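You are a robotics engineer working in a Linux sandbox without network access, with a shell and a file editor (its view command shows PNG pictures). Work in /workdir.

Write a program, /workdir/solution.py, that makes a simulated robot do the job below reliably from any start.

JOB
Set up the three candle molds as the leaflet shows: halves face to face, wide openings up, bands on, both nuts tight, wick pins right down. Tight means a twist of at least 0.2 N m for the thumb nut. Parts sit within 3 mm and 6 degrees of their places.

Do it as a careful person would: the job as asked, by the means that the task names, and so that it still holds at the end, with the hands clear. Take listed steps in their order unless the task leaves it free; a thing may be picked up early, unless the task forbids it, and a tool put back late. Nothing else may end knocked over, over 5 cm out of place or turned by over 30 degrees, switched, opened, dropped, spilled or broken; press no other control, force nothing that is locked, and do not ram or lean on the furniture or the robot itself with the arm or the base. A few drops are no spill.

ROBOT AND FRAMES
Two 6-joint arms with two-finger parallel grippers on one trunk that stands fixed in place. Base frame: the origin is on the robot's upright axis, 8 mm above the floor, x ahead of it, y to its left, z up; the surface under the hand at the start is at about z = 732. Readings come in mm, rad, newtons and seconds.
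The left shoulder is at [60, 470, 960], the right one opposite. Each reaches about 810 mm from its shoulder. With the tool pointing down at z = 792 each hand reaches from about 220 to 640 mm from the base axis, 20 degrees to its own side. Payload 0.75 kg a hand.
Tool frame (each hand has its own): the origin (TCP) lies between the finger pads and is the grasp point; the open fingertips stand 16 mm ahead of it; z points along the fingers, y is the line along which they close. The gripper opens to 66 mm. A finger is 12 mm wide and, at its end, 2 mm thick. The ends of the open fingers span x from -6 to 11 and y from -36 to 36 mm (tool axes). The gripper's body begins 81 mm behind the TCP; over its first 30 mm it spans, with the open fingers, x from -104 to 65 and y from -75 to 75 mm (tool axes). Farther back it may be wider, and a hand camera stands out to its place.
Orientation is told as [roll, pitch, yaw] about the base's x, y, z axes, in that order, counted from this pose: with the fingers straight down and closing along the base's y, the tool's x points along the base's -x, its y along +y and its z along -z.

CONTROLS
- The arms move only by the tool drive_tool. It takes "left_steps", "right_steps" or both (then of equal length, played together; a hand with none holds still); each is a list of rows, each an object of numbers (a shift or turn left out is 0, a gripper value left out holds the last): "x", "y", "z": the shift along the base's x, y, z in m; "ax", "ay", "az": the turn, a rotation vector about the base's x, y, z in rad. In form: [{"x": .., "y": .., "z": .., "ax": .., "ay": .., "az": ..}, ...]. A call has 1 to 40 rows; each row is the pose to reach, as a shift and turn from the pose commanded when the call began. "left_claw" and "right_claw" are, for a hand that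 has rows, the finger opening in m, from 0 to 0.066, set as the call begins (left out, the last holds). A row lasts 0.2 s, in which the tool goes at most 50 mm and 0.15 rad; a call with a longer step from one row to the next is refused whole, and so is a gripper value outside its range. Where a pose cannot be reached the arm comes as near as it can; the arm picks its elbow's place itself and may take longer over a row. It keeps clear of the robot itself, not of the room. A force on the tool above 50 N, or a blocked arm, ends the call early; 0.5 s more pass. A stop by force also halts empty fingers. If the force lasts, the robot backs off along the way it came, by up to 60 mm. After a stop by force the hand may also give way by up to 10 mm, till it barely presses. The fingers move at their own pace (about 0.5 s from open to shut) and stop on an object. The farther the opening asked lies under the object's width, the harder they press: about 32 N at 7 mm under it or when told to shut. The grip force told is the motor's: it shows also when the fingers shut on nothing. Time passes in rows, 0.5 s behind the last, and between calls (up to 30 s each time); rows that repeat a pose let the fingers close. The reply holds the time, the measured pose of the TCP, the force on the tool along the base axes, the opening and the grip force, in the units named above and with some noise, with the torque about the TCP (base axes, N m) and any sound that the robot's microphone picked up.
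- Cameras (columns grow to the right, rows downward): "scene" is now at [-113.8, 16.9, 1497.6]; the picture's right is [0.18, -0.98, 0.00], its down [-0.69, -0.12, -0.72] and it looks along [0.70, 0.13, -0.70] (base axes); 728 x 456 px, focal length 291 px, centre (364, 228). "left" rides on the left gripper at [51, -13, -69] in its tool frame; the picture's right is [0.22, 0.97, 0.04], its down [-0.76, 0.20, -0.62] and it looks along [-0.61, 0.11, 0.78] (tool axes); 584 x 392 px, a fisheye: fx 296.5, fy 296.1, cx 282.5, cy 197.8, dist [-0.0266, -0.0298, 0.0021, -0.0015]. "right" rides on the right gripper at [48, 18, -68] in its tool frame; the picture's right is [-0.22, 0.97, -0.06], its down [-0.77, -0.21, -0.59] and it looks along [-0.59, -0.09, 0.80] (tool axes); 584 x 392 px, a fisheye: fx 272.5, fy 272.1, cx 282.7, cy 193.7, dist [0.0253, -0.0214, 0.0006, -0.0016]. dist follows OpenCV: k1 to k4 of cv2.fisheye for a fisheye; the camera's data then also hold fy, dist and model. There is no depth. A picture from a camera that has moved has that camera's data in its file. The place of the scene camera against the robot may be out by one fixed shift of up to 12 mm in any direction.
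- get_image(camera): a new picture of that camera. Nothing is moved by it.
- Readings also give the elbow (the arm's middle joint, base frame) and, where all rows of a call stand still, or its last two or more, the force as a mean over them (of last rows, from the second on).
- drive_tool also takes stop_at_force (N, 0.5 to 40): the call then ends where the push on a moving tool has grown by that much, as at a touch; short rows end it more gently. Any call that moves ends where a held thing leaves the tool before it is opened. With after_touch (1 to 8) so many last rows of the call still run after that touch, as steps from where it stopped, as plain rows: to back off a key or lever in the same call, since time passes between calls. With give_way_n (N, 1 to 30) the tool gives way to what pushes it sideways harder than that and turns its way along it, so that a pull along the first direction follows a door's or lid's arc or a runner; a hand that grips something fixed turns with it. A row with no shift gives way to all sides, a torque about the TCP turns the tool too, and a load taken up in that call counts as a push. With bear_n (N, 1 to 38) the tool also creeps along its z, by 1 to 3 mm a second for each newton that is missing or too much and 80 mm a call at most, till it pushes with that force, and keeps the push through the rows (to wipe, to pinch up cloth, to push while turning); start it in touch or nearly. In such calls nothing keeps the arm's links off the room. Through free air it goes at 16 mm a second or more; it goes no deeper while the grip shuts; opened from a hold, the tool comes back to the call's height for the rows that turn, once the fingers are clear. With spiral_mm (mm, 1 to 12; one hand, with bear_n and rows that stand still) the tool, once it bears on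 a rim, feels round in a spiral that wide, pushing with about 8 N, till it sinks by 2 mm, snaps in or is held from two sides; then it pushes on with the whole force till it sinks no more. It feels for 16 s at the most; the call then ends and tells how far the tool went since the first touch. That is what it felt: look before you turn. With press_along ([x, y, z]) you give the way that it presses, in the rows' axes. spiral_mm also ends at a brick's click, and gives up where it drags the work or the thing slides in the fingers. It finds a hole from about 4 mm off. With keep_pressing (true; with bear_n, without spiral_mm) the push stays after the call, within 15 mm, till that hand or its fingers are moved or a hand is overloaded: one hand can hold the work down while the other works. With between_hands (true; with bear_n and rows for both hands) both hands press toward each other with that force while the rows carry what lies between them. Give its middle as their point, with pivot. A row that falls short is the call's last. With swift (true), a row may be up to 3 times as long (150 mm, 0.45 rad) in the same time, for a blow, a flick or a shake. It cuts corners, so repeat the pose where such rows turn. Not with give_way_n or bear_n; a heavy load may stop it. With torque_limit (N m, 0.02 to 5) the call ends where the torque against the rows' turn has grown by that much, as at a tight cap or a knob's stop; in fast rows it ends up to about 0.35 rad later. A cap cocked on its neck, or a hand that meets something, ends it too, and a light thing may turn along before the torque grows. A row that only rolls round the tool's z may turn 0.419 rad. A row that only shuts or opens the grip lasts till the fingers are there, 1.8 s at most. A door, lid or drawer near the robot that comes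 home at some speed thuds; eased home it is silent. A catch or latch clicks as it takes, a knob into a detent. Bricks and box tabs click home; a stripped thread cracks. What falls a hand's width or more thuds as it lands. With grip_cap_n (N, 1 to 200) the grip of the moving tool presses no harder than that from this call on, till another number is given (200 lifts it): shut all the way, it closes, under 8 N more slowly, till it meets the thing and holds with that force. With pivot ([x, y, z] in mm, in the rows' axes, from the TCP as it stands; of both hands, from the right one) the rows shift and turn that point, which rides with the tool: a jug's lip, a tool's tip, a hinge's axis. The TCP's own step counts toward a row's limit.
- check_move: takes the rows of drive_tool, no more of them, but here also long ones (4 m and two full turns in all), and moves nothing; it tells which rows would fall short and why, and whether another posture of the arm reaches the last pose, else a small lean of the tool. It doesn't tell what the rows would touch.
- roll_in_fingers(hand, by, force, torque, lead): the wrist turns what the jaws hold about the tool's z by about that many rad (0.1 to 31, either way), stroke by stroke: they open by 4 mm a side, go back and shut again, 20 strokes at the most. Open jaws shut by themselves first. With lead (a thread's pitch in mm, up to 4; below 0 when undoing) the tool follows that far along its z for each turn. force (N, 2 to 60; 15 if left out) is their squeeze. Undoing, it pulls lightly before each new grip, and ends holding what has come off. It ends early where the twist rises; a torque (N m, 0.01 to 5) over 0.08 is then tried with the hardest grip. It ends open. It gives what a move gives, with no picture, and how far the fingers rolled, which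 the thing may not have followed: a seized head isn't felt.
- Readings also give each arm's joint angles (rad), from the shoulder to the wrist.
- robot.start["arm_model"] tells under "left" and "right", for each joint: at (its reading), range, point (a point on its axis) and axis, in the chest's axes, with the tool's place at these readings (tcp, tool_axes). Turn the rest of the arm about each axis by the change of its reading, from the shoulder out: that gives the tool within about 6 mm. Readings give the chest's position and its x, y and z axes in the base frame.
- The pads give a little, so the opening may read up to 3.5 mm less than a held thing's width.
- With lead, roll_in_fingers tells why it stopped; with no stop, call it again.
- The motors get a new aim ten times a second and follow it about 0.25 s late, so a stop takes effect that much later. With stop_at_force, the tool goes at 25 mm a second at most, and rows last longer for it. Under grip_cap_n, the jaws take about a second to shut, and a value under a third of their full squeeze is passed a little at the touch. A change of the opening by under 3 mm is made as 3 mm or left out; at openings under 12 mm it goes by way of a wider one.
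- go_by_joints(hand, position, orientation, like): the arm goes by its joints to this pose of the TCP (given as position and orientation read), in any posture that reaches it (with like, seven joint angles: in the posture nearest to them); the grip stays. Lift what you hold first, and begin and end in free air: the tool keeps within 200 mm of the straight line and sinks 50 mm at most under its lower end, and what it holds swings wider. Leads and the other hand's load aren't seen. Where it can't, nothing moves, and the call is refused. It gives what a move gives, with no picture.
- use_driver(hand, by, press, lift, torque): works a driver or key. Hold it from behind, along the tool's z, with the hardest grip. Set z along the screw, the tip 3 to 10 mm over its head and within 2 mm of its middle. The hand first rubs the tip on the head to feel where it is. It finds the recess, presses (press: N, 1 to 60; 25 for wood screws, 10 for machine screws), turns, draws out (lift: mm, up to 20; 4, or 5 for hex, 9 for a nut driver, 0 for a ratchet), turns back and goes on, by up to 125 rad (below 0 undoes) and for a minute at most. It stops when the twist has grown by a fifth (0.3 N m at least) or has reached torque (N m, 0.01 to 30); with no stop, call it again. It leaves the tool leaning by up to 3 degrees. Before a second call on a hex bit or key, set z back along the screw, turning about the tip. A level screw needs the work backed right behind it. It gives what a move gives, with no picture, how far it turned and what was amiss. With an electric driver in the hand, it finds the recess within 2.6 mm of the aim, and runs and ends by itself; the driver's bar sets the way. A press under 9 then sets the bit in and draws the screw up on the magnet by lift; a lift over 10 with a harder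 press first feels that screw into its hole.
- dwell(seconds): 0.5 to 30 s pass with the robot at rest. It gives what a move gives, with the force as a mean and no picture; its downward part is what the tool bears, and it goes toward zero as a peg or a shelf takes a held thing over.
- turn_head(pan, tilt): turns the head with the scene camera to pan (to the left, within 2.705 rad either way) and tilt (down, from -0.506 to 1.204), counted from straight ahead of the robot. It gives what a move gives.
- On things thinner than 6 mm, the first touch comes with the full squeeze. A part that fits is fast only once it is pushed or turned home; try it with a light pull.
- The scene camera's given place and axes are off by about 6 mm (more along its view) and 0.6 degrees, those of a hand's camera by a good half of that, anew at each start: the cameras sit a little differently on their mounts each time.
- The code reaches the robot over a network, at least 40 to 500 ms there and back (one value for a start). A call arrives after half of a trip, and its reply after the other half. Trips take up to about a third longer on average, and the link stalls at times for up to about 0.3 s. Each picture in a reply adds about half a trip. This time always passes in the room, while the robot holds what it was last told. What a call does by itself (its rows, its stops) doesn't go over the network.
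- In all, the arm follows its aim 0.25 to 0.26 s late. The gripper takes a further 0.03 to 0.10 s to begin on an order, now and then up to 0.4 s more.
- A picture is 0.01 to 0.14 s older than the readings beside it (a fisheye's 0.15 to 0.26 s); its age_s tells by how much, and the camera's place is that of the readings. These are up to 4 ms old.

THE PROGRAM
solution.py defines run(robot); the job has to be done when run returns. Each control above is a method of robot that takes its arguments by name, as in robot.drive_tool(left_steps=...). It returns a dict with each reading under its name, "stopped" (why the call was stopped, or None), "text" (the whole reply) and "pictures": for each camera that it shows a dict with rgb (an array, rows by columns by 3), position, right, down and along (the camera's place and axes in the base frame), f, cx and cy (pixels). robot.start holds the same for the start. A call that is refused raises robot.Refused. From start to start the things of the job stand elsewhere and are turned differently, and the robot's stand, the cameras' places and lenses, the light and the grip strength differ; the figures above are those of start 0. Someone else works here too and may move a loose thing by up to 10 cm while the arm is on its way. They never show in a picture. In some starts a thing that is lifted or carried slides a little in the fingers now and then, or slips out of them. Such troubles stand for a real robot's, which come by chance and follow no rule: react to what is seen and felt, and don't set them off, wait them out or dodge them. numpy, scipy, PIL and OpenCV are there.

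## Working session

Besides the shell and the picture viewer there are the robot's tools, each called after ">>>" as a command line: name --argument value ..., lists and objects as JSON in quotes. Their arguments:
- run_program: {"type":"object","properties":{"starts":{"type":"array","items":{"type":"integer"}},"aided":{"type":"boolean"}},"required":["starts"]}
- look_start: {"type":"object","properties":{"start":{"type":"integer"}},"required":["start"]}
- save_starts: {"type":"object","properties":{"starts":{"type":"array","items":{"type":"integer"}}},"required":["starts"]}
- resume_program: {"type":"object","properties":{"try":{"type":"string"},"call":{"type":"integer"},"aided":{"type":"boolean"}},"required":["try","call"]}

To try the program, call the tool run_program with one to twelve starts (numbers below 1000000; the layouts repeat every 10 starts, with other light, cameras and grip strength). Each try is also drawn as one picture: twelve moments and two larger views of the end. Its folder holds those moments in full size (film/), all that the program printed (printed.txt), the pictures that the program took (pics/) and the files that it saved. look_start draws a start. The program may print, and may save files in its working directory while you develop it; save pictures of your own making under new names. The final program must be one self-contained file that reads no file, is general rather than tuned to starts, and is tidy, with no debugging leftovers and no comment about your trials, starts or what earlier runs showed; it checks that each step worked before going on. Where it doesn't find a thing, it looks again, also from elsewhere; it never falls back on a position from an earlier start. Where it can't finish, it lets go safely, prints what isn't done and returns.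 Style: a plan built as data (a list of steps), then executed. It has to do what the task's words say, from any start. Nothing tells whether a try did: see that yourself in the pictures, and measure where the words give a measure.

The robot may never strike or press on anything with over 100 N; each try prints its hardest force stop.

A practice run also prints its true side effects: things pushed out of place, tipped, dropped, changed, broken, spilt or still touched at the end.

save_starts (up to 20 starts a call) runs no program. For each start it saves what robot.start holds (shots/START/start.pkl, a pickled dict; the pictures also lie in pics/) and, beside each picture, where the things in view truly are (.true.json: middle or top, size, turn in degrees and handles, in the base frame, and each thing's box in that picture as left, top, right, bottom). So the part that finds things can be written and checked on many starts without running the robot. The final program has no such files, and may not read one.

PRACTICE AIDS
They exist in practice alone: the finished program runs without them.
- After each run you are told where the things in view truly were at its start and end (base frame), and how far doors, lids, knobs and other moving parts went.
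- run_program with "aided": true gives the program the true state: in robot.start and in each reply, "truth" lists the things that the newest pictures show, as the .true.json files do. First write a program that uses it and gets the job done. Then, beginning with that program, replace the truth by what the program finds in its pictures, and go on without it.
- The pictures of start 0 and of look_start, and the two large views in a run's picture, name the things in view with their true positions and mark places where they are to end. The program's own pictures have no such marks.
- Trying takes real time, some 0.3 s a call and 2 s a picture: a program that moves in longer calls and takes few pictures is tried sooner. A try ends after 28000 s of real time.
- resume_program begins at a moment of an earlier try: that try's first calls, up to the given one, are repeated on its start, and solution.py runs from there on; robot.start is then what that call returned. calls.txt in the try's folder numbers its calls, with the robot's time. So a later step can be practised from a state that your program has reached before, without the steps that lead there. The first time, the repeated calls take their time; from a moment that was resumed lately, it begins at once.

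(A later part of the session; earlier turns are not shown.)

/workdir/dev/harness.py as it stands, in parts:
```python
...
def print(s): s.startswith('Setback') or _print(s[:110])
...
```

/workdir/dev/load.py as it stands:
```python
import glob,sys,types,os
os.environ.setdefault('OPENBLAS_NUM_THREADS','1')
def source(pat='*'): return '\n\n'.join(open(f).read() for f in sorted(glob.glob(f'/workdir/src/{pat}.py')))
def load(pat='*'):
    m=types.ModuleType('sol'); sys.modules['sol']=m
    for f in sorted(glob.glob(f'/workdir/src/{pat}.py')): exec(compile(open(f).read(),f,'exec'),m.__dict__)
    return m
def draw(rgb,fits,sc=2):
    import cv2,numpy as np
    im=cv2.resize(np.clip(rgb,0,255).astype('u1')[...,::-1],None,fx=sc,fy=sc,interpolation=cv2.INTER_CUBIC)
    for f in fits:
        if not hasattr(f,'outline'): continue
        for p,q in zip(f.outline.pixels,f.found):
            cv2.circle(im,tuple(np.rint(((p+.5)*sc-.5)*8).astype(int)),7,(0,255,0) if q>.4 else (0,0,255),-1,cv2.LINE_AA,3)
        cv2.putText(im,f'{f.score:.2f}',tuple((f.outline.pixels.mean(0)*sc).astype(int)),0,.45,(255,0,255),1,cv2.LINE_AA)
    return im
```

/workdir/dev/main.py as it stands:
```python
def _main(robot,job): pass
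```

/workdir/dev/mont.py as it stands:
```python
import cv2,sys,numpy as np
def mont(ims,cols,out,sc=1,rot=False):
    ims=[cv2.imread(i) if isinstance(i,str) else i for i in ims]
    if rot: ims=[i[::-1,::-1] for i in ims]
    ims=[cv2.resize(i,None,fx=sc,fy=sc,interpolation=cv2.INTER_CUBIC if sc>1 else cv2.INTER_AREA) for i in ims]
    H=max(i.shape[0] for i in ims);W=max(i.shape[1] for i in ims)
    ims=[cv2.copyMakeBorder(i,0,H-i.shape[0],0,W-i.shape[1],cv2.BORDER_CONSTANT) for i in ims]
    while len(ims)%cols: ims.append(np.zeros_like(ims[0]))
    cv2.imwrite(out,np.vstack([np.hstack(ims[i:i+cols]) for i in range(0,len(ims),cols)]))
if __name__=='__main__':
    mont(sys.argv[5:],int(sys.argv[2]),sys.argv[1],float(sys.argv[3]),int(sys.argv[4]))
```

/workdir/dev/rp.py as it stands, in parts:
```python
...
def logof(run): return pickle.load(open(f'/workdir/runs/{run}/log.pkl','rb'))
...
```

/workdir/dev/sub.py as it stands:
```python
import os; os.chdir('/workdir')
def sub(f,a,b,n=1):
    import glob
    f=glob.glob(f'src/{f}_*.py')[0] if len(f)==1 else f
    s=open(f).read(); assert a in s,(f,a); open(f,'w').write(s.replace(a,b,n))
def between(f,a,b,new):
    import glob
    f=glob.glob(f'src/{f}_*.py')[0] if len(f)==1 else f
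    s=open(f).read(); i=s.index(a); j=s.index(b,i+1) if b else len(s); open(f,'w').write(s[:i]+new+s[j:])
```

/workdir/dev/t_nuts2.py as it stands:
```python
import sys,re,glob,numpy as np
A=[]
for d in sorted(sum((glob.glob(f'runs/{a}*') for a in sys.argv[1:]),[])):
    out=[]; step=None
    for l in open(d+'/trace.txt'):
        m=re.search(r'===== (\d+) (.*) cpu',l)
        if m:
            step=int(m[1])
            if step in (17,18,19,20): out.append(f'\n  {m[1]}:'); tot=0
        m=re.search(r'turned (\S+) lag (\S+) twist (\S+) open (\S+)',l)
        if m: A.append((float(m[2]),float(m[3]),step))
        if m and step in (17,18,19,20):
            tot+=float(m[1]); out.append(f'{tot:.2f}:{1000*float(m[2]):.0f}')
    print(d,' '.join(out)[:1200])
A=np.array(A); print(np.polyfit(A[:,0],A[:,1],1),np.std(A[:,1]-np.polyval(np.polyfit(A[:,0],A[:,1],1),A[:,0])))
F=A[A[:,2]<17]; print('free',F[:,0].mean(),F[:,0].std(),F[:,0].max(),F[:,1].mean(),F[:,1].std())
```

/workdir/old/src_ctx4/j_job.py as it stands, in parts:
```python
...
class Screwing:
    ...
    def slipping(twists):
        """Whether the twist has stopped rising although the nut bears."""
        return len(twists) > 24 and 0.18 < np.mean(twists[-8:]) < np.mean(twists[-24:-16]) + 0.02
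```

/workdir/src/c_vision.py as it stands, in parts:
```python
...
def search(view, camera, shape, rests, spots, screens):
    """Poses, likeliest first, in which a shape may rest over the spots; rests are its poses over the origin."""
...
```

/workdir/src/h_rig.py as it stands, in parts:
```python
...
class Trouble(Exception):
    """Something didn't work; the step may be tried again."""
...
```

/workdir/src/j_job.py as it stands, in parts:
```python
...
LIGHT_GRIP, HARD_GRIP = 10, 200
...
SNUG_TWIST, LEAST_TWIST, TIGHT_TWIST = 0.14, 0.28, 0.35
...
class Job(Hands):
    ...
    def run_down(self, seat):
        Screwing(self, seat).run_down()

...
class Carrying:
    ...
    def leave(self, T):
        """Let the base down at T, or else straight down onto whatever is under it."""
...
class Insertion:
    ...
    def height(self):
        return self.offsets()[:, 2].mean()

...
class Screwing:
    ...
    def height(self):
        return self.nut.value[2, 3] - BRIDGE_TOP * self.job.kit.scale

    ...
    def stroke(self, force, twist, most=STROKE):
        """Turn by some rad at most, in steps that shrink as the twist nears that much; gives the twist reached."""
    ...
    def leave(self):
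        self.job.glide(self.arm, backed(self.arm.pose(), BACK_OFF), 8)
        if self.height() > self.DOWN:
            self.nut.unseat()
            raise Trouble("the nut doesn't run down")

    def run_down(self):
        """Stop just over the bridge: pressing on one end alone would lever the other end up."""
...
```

```bash
cd /workdir && cat > dev/t_nuts3.py <<'E'
from rp import *
import re
for run in sys.argv[1:]:
    L={n:r for name,k,r,n in logof(run)}; step=0; tot=0; tw=[0]
    print(run)
    for l in open(f'/workdir/runs/{run}/trace.txt'):
        mm=re.search(r'===== (\d+) ',l)
        if mm: step=int(mm[1])
        mm=re.search(r'turned (\S+) lag (\S+) twist (\S+)',l)
        if mm: tot+=float(mm[1]); tw.append(float(mm[3]))
        mm=re.search(r'  nut (\S+) base',l)
        if mm:
            n=int(l.split()[0]); T=L[n].get('truth') or []
            if float(mm[1])<3.2 and tot: print(' ',step,n,f'{tot:.1f} t{max(tw):.2f} eye',mm[1],*[f"{t['name'].split()[-1]}{int(t['centre'][1]) if 'nut' in t['name'] else ''}{[int(v) for v in t['foot_top_z']]}" for t in T if t['centre'][0]<300 and t['name'].split()[-1] in('nut','bridge','plate','base')])
            tot=0; tw=[0]
E
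cd dev; python3 t_nuts3.py 033_start57 033_start54 033_start53 033_start56 033_start51; cd ..; python3 dev/t_nuts2.py 033_start57 | cut -c1-900; awk '/===== 14/{f=1} /===== 15/{f=0} f' runs/033_start57/trace.txt | tail -32 | cut -c1-100
```

```text
033_start57
  14 661 5.2 t0.06 eye 2.59 base[747, 906] plate[853, 861] bridge[861, 889]
  14 687 5.2 t0.08 eye 1.84 base[747, 906] plate[853, 861] bridge[861, 889]
  14 715 5.2 t0.06 eye 0.95 base[747, 906] plate[853, 861] bridge[861, 889]
  14 735 3.3 t0.08 eye 0.90 base[747, 906] plate[853, 861] bridge[861, 889]
  14 754 3.0 t0.08 eye 0.59 base[747, 906] plate[852, 863] bridge[861, 891]
  14 767 1.4 t0.08 eye 0.72 base[747, 906] plate[851, 867] bridge[860, 894]
  14 781 1.5 t0.28 eye -0.10 base[747, 906] plate[851, 868] bridge[860, 896]
  16 830 5.2 t0.06 eye 2.97 base[747, 906] plate[851, 868] bridge[860, 895] nut-127[895, 911]
  16 852 5.2 t0.13 eye 1.60 base[747, 906] plate[852, 866] bridge[860, 894] nut-127[894, 909]
  16 884 3.8 t0.22 eye 1.80 base[747, 906] plate[852, 865] bridge[860, 893] nut-127[893, 908]
  17 895 0.1 t0.21 eye 2.12 base[747, 906] plate[852, 865] bridge[860, 893] nut-127[893, 908]
  18 908 0.2 t0.54 eye -1.04 base[747, 906] plate[852, 865] bridge[860, 893] nut-127[893, 908]
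  19 1001 4.0 t0.31 eye 1.77 base[747, 906] plate[852, 864] bridge[860, 892] nut-127[892, 907]
  20 1013 0.2 t0.53 eye -1.18 base[747, 906] plate[852, 864] bridge[860, 892] nut-127[892, 907]
033_start54
  14 740 5.2 t0.05 eye 2.76 base[736, 883] plate[834, 842] bridge[842, 867]
  14 765 5.2 t0.05 eye 1.68 base[736, 883] plate[834, 842] bridge[842, 867]
  14 793 5.2 t0.08 eye 0.55 base[736, 883] plate[834, 842] bridge[842, 867]
  14 805 1.2 t0.06 eye 1.13 base[736, 883] plate[834, 842] bridge[842, 867]
  14 829 4.2 t0.08 eye -0.26 base[736, 883] plate[833, 845] bridge[841, 870]
  16 914 5.2 t0.06 eye 2.98 base[736, 883] plate[833, 845] bridge[841, 870] nut-114[872, 886]
  16 936 5.2 t0.05 eye 1.95 base[736, 883] plate[833, 845] bridge[841, 870] nut-114[871, 885]
  16 964 5.2 t0.09 eye 0.91 base[736, 883] plate[833, 844] bridge[841, 870] nut-114[870, 884]
  16 984 3.0 t0.09 eye 0.84 base[736, 883] plate[833, 844] bridge[841, 870] nut-114[870, 884]
  16 1003 2.7 t0.08 eye 0.37 base[736, 883] plate[833, 843] bridge[841, 869] nut-112[869, 883]
  17 1034 5.2 t0.15 eye -0.59 base[736, 883] plate[833, 842] bridge[841, 868] nut-111[868, 882]
  17 1064 0.8 t0.17 eye -0.43 base[736, 883] plate[833, 842] bridge[841, 868] nut-110[868, 882]
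  18 1075 0.0 t0.57 eye -0.20 base[736, 883] plate[833, 842] bridge[841, 868] nut-110[868, 882] nut159[867, 881]
  19 1125 2.9 t0.55 eye -0.34 base[736, 883] plate[833, 842] bridge[841, 867] nut-110[867, 881] nut159[867, 881]
  20 1137 0.0 t0.45 eye -0.21 base[736, 883] plate[833, 842] bridge[841, 867] nut-110[867, 881] nut159[867, 881]
033_start53
  14 557 5.2 t0.06 eye 3.07 base[740, 890] plate[839, 847] bridge[847, 874]
  14 577 5.2 t0.10 eye 1.93 base[740, 890] plate[839, 847] bridge[847, 874]
  14 605 5.2 t0.08 eye 0.96 base[740, 890] plate[839, 847] bridge[847, 874]
  14 626 3.3 t0.08 eye 0.87 base[740, 890] plate[839, 847] bridge[847, 874]
  14 645 2.9 t0.08 eye 0.56 base[740, 890] plate[839, 849] bridge[847, 875]
  14 659 1.3 t0.10 eye 0.32 base[740, 890] plate[839, 852] bridge[847, 878]
  16 829 5.2 t0.05 eye 2.58 base[740, 890] plate[839, 852] bridge[847, 878] nut-121[879, 893]
  16 855 5.2 t0.07 eye 1.42 base[740, 890] plate[839, 851] bridge[847, 878] nut-121[878, 892]
  16 883 5.2 t0.08 eye 0.22 base[740, 890] plate[839, 851] bridge[847, 877] nut-121[877, 891]
  17 915 5.2 t0.11 eye -0.89 base[740, 890] plate[839, 850] bridge[847, 876] nut-121[876, 890]
  17 928 0.6 t0.16 eye 0.26 base[740, 890] plate[839, 850] bridge[847, 876] nut-120[876, 890]
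  18 946 0.2 t0.39 eye -0.27 base[740, 890] plate[839, 850] bridge[847, 876] nut-120[876, 890]
  19 995 5.2 t0.21 eye -0.86 base[740, 890] plate[839, 849] bridge[847, 875] nut-120[875, 889]
  19 1102 4.3 t0.36 eye -0.33 base[740, 890] plate[839, 848] bridge[847, 874] nut-119[874, 888]
  20 1114 0.2 t0.53 eye -0.18 base[740, 890] plate[839, 848] bridge[847, 874] nut-119[874, 888]
033_start56
  14 533 5.2 t0.07 eye 2.71 base[750, 899] plate[848, 857] bridge[857, 883]
  14 558 5.2 t0.08 eye 1.81 base[750, 899] plate[848, 857] bridge[857, 883]
  14 586 5.2 t0.08 eye 0.70 base[750, 899] plate[848, 857] bridge[857, 883]
  14 601 2.0 t0.06 eye 1.21 base[750, 899] plate[848, 857] bridge[857, 883]
  14 627 4.5 t0.10 eye -0.57 base[750, 899] plate[848, 859] bridge[856, 885]
  16 714 5.2 t0.06 eye 3.15 base[750, 899] plate[848, 859] bridge[856, 885] nut-119[888, 902]
  16 733 5.2 t0.08 eye 2.15 base[750, 899] plate[848, 859] bridge[856, 885] nut-119[887, 901]
  16 761 5.2 t0.06 eye 1.26 base[750, 899] plate[848, 859] bridge[856, 885] nut-119[886, 900]
  16 788 4.8 t0.09 eye 0.13 base[750, 899] plate[848, 859] bridge[856, 885] nut-119[885, 899]
  17 819 5.2 t0.08 eye -1.67 base[750, 899] plate[848, 858] bridge[856, 884] nut-119[884, 898]
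  17 850 4.4 t0.21 eye -2.39 base[750, 899] plate[848, 857] bridge[856, 883] nut-119[883, 897]
  18 861 0.0 t0.51 eye -0.44 base[750, 899] plate[848, 857] bridge[856, 883] nut-119[883, 897]
  19 889 1.1 t0.44 eye -1.37 base[750, 899] plate[848, 857] bridge[856, 883] nut-119[883, 897]
  20 900 0.0 t0.48 eye -0.50 base[750, 899] plate[848, 857] bridge[856, 883] nut-119[883, 897]
033_start51
  14 546 5.2 t0.06 eye 2.71 base[730, 879] plate[829, 837] bridge[837, 863]
  14 571 5.2 t0.07 eye 1.53 base[730, 879] plate[829, 837] bridge[837, 863]
  14 599 5.2 t0.09 eye 0.35 base[730, 879] plate[829, 837] bridge[837, 863]
  16 686 5.2 t0.08 eye 2.32 base[730, 879] plate[829, 837] bridge[837, 863] nut-121[866, 880]
  16 714 5.2 t0.06 eye 1.27 base[730, 879] plate[829, 837] bridge[837, 863] nut-121[864, 879]
  16 741 4.9 t0.07 eye 0.25 base[730, 879] plate[829, 837] bridge[837, 863] nut-121[864, 878]
  17 773 5.2 t0.16 eye -0.02 base[730, 879] plate[828, 837] bridge[836, 863] nut-121[863, 877]
  17 781 0.1 t0.18 eye 0.65 base[730, 879] plate[828, 837] bridge[836, 863] nut-121[862, 877]
  18 824 4.5 t0.39 eye 0.47 base[730, 879] plate[828, 837] bridge[836, 863] nut-121[863, 877]
  19 835 0.0 t0.45 eye 0.49 base[730, 879] plate[828, 837] bridge[836, 863] nut-121[863, 877]
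  20 849 0.1 t0.41 eye 0.21 base[730, 879] plate[828, 837] bridge[836, 863] nut-121[863, 877]
runs/033_start57 
  17: 0.02:25 0.04:33 0.07:32 
  18: 0.02:11 0.11:5 0.21:66 
  19: 0.02:18 0.10:16 0.27:15 0.51:19 0.76:23 0.88:17 1.00:24 1.12:16 1.27:23 1.42:36 1.45:32 1.48:36 1.51:35 1.55:35 1.62:32 1.69:23 1.75:21 1.81:13 1.87:19 1.93:17 1.98:27 2.05:22 2.11:21 2.16:31 2.19:36 2.23:42 2.27:38 2.31:32 2.33:35 2.36:39 2.39:38 2.44:20 2.48:12 2.51:16 2.54:14 2.57:18 2.61:14 2.64:18 2.68:14 2.71:18 2.74:14 2.77:16 2.81:15 2.84:14 2.87:23 2.89:33 2.93:32 2.95:38 2.98:36 3.01:35 3.04:37 3.08:32 3.10:36 3.13:36 3.17:32 3.19:34 3.24:18 3.28:8 3.30:13 3.34:12 3.36:19 3.39:18 3.42:13 3.45:13 3.48:13 3.51:13 3.54:16 3.57:12 3.59:21 3.62:29 3.65:29 3.67:32 3.70:34 3.74:29 3.76:36 3.79:34 3.82:35 3.85:35 3.88:34 3.91:33 3.94:35 3.97:30 4.00:34 4.04:27 
  20: 0.03:6 0.11:-1 0.21:66
[ 7.58891308 -0.01521459] 0.034157446517807555
free 0.008908045977011494 0.006266371081145909 0.036 0.04793103448275862 0.046179010284802216
744 1689s   turned 0.238 lag 0.018 twist 0.05 open 27.6
745 1691s   turned 0.256 lag 0.012 twist 0.08 open 27.6
746 1692s   turned 0.250 lag 0.012 twist 0.04 open 27.6
747 1693s   turned 0.248 lag 0.014 twist 0.07 open 27.6
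748 1694s   turned 0.256 lag 0.008 twist 0.04 open 27.8
749 1696s   turned 0.257 lag 0.001 twist 0.04 open 27.6
750 1697s   turned 0.241 lag 0.010 twist 0.03 open 27.6
751 1698s   turned 0.254 lag 0.006 twist 0.05 open 27.6
752 1699s   turned 0.227 lag 0.004 twist 0.02 open 27.6
754 1701s   look left base:0.93/6 *nut:0.84/7
754 1701s   nut 0.59 base [270.4 15.9] -91.51
758 1710s   turned 0.024 lag 0.016 twist 0.04 open 28.8
759 1712s   turned 0.084 lag 0.012 twist 0.04 open 28.8
760 1713s   turned 0.163 lag 0.009 twist 0.07 open 28.8
761 1714s   turned 0.250 lag 0.009 twist 0.04 open 28.8
762 1715s   turned 0.246 lag 0.014 twist 0.06 open 28.8
763 1716s   turned 0.250 lag 0.014 twist 0.04 open 28.8
764 1718s   turned 0.251 lag 0.013 twist 0.08 open 28.8
765 1719s   turned 0.173 lag 0.013 twist 0.03 open 28.8
767 1720s   look left *nut:0.87/6
767 1720s   nut 0.72 base [270.8 15.9] -91.06
771 1728s   turned 0.033 lag 0.007 twist 0.06 open 29.6
772 1729s   turned 0.075 lag 0.012 twist 0.08 open 29.6
773 1730s   turned 0.161 lag 0.011 twist 0.08 open 29.6
774 1731s   turned 0.244 lag 0.016 twist 0.11 open 29.6
775 1733s   turned 0.264 lag 0.003 twist 0.03 open 27.8
776 1734s   turned 0.232 lag 0.021 twist 0.13 open 27.6
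777 1736s   turned 0.256 lag 0.015 twist 0.10 open 25.6
778 1738s   turned 0.243 lag 0.021 twist 0.17 open 23.4
779 1739s   turned 0.016 lag 0.036 twist 0.28 open 23.4
781 1740s   look left *nut:0.85/2
781 1740s   nut -0.10 base [271.2 15.9] -91.27
```

```bash
cd /workdir && cat > /tmp/e.py <<'E'
import sys; sys.path.insert(0,'/workdir/dev')
from sub import sub,between
between('j','    def run_down(self):\n',None,'''    def run_down(self):
        """Stop a little over the bridge: pressing on one end alone would lever the other end up."""
        stuck = max(self.height() - 2, self.DOWN)
        for strokes in range(12):
            left = (self.height() - 0.9) / self.FEED
            if left < 1 or strokes == 5 and self.height() > stuck:
                break
            if self.stroke(LIGHT_GRIP, SNUG_TWIST, min(left, self.STROKE)) >= SNUG_TWIST or left < self.STROKE:
                break
        self.leave()

    def turn_till(self, twist):
        """Turn till the twist is that much, or nearly so where the fingers keep slipping."""
        done = any(self.stroke(HARD_GRIP, twist) >= enough for enough in [twist] * 2 + [min(twist, LEAST_TWIST)] * 4)
        self.leave()
        if not done:
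            raise Trouble("the nut doesn't get tight")
''')
E
python3 /tmp/e.py; for d in runs/033*; do awk -v d=${d: -2} '/===== [0-9]/{s=$4} /SETBACK/{print d, "step", s, $0}' $d/trace.txt; done | cut -c1-150;  awk '/===== 12/{f=1} /===== 13/{f=0} f' runs/033_start54/trace.txt | cut -c1-150
```

```text
50 step 8 301 829s SETBACK something is in the fingers' way
50 step 21 972 2214s SETBACK something is in the fingers' way
50 step 23 1089 2493s SETBACK something is in the fingers' way
51 step 10 324 826s SETBACK the band has slipped out
52 step 4 189 487s SETBACK there is no clear way for the hand
52 step 4 195 515s SETBACK there is no clear way for the hand
52 step 4 202 551s SETBACK there is no clear way for the hand
53 step 15 764 1717s SETBACK the nut doesn't go in
53 step 23 1221 2494s SETBACK something is in the hand's way
54 step 1 56 169s SETBACK the bridge isn't where it was
54 step 13 586 1500s SETBACK something is in the fingers' way
54 step 13 604 1558s SETBACK something is in the fingers' way
54 step 21 1142 2526s SETBACK the pin isn't where it was
54 step 21 1157 2571s SETBACK something is in the fingers' way
56 step 21 911 1968s SETBACK something is in the hand's way
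57 step 1 41 137s SETBACK the half has slipped out
57 step 2 153 459s SETBACK the half has slipped out
59 step 1 54 167s SETBACK the nut isn't where it was
59 step 21 904 2216s SETBACK the pin isn't where it was
445 1150s ===== 12 set the pin bridge on the plate cpu 191
447 1157s   look right base:0.82/0 *bridge:0.97/1
447 1157s   turns bridge 0.97 by 0 lead 0.28 up 1.00
447 1157s pick bridge [408.2 -295.3 749.4] right rating 1.00 lean 0.00 width 15.91 camera above
450 1168s   look right base:0.89/1 *bridge:0.96/0
455 1175s   width 15.60 of 15.91
456 1177s ===== holding cpu 193
457 1177s   look right *bridge:0.85/0
461 1193s   look right *bridge:0.80/2
462 1193s   look right *bridge:0.78/0
462 1193s   doubt 2.64 [-1.0 0.2] at [-0.3 -0.7 56.5 -0.3 -2.3 53.8]
464 1202s   look left base:0.90/1 *bridge:0.88/2 band:0.06/0
464 1202s   doubt 0.87 [-0.5 0.9] at [0.3 0.3 58.8 0.3 -2.1 53.9]
467 1216s   look left base:0.56/22 *bridge:0.62/0
467 1216s   doubt 0.73 [-1.0 0.2] at [0.2 -0.1 59.3 0.1 -2.4 54.0]
470 1224s   settled [-0.5 0.1 45.5 -0.5 0.4 45.6] attempt 1
471 1226s   sink [-3.3 -0.1 43.1 -3.3 0.1 39.8]
475 1231s   settled [-0.4 -0.3 44.9 -0.4 -0.5 45.0] attempt 2
476 1232s   sink [-1.6 -0.3 42.9 -1.6 -0.6 41.2]
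478 1234s   look right *bridge:0.85/1
478 1234s   doubt 1.21 [-1.0 0.2] at [-0.1 0.2 44.7 -0.2 0.3 48.5]
480 1241s   look left base:0.82/2 *bridge:0.54/1
480 1241s   doubt 1.16 [-1.0 0.2] at [-0.3 -0.0 44.8 -0.4 0.1 48.5]
483 1256s   look left base:0.85/2 *bridge:0.55/1
483 1256s   doubt 1.15 [-1.0 0.2] at [-0.3 -0.0 44.8 -0.4 0.1 48.4]
488 1268s   settled [1.2 -0.1 46.6 1.1 -1.0 47.4] attempt 3
489 1270s   sink [-1.6 0.5 44.1 -1.6 1.6 41.4]
494 1275s   settled [-0.7 0.1 46.2 -0.7 0.1 46.0] attempt 4
495 1277s   sink [-2.3 -0.6 42.5 -2.3 -0.5 39.3]
497 1278s   look right *bridge:0.75/1
498 1278s   look right *bridge:0.85/0
498 1278s   doubt 1.73 [-1.0 -0.1] at [3.8 -2.2 46.8 3.8 -3.5 45.5]
501 1290s   look left base:0.87/1 *bridge:0.94/6
501 1290s   doubt 0.82 [-0.7 0.8] at [2.5 -2.5 46.8 2.5 -1.8 47.6]
503 1300s   route merit 0.65 left [291.2 497.9 1043.7] [143.4 39.3 926.8] [263.5 12.4 915.9] 110 0 180 16.36 20 0.69 2 28 9
505 1312s   look left base:0.94/1 *bridge:0.71/3 half:0.52/1
505 1312s   doubt 0.78 [-1.0 0.1] at [2.0 -2.5 47.0 2.0 -1.0 47.9]
505 1312s   route merit 0.66 left [142.0 40.5 924.1] [290.0 500.0 1040.0] [263.5 12.5 915.9] 0 110 180 16.61 19 0.69 9 28 2
510 1326s   settled [-0.2 0.3 47.2 -0.2 0.6 46.3] attempt 5
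511 1328s   sink [-2.6 2.7 43.3 -2.6 1.8 39.8]
514 1331s   settled [-0.2 0.1 44.6 -0.2 -0.1 44.7] attempt 6
515 1333s   sink [-2.9 0.2 42.6 -2.9 -0.5 40.2]
517 1334s   look right *bridge:0.77/3
518 1334s   look right *bridge:0.82/0
518 1334s   doubt 2.13 [-1.0 -0.0] at [1.5 -1.2 43.6 1.5 -1.7 47.9]
520 1343s   look left base:0.87/1 *bridge:0.87/5 band:0.04/0
520 1343s   doubt 0.71 [-0.6 0.8] at [0.0 0.2 44.8 -0.0 -1.3 47.5]
523 1357s   look left base:0.71/1 *bridge:0.56/6
523 1357s   doubt 0.70 [-0.8 0.6] at [0.1 -0.0 44.9 0.0 -1.4 47.7]
526 1366s   settled [-0.4 -0.8 46.7 -0.4 -0.5 46.4] attempt 7
527 1368s   sink [-0.2 1.4 41.6 -0.2 -0.1 39.8]
530 1371s   settled [1.2 -0.6 45.3 1.2 -0.4 44.7] attempt 8
531 1373s   sink [0.4 0.2 41.1 0.4 0.5 39.9]
533 1374s   look right *bridge:0.78/1
534 1374s   look right *bridge:0.83/0
534 1374s   doubt 1.73 [-1.0 0.0] at [-3.2 -0.6 48.2 -3.2 -2.2 43.1]
536 1383s   look left base:0.91/0 *bridge:0.86/2 band:0.05/0
536 1383s   doubt 0.75 [-0.5 0.9] at [-2.6 -1.5 46.0 -2.6 -1.0 47.4]
539 1397s   look left base:0.72/0 *bridge:0.57/1
539 1397s   doubt 0.63 [-1.0 0.2] at [-2.8 -1.9 46.5 -2.8 -1.0 47.9]
542 1405s   settled [-0.2 0.6 46.3 -0.2 0.4 46.0] attempt 9
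543 1407s   sink [-0.2 0.6 40.1 -0.2 0.9 38.5]
546 1410s   settled [-0.7 -0.9 45.9 -0.7 -0.3 45.0] attempt 10
547 1412s   sink [-1.5 2.0 42.1 -1.5 1.5 39.5]
549 1414s   look right *bridge:0.79/0
550 1414s   look right *bridge:0.82/0
550 1414s   doubt 2.08 [-1.0 0.0] at [1.1 1.1 44.7 1.1 0.2 48.9]
550 1414s   route merit 0.56 left [288.8 501.8 1043.0] [154.6 112.8 1017.5] [266.2 10.4 916.2] 0 0 230 13.90 37 0.14 2 40 2
553 1426s   look left base:0.90/1 *bridge:0.91/1
553 1426s   doubt 0.77 [-1.0 0.2] at [0.9 1.2 46.1 0.8 -0.2 49.2]
553 1426s   route merit 0.54 left [151.8 110.4 1015.6] [290.0 500.0 1040.0] [266.2 10.4 916.5] 0 0 230 13.41 5 0.13 2 40 2
557 1443s   look left base:0.84/3 *bridge:0.53/3
557 1443s   doubt 0.77 [-1.0 0.2] at [0.9 1.2 46.4 0.9 -0.4 49.4]
561 1454s   settled [-0.7 -0.0 47.0 -0.7 0.9 46.7] attempt 11
562 1456s   sink [-1.5 0.3 41.4 -1.5 1.4 40.8]
567 1462s   settled [-1.4 -0.9 48.7 -1.4 -0.2 47.8] attempt 12
568 1464s   sink [-0.9 0.5 37.8 -0.9 -0.2 37.2]
569 1466s   sink [-0.2 -0.9 27.1 -0.2 -0.8 27.2]
570 1467s   sink [-0.8 0.5 17.0 -0.8 -0.3 17.0]
571 1469s   sink [0.1 -0.6 5.4 0.1 -0.9 6.1]
572 1470s   sink [-1.0 -0.1 -0.3 -1.0 -0.8 -0.8]
573 1471s   home [-0.9 -0.0 -0.3 -0.9 -0.8 -0.8]
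576 1475s   look right *bridge:0.93/3
576 1475s   sits bridge [-1.1 -0.4 -0.7 -1.1 -0.2 0.1] [-3.7 -0.2 0.0]
```

```bash
cd /workdir && ls && wc -l src/* && cat dev/build.py
```

```text
dev
old
pics
runs
shots
solution.py
src
start0
v
   172 src/a_geometry.py
   236 src/b_shapes.py
   276 src/c_vision.py
   172 src/d_belief.py
   138 src/e_arms.py
   221 src/f_scene.py
   212 src/g_room.py
   211 src/h_rig.py
   299 src/i_hands.py
   602 src/j_job.py
    62 src/k_plan.py
  2601 total
"""build.py [main=dev/x.py] [ck=runs/../cNNNN.ck] | final"""
import sys,base64,re; sys.path.insert(0,'/workdir/dev')
from load import source
a=dict(x.split('=') if '=' in x else (x,1) for x in sys.argv[1:]); s=source()
if 'final' in a: s=''.join(l for l in s.splitlines(True) if not l.rstrip().endswith('# DEV'))
else:
    s+='\n\n'+open('/workdir/dev/harness.py').read()+'\n'+open(a.get('main','/workdir/dev/main.py')).read()
    s+=f"\n_STEPS=[{a.get('steps','')}]"
    s+=f"\n_UNTIL={int(a.get('until',999))}\n"
    import pickle,os
    def clock(f): return [x[2]['clock'] for x in pickle.load(open(os.path.dirname(f)+'/log.pkl','rb')) if x[3]<=int(f[-7:-3]) and 'clock' in x[2]][-1]
    s+='_STATE='+repr([(clock(f),int(f[-7:-3]),base64.b64encode(open(f,'rb').read())) for f in a['ck'].split(',')] if 'ck' in a else None)+'\n'
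compile(s,'solution.py','exec'); open('/workdir/solution.py','w').write(s); print(len(s.splitlines()),'lines',len(s),'bytes')
```

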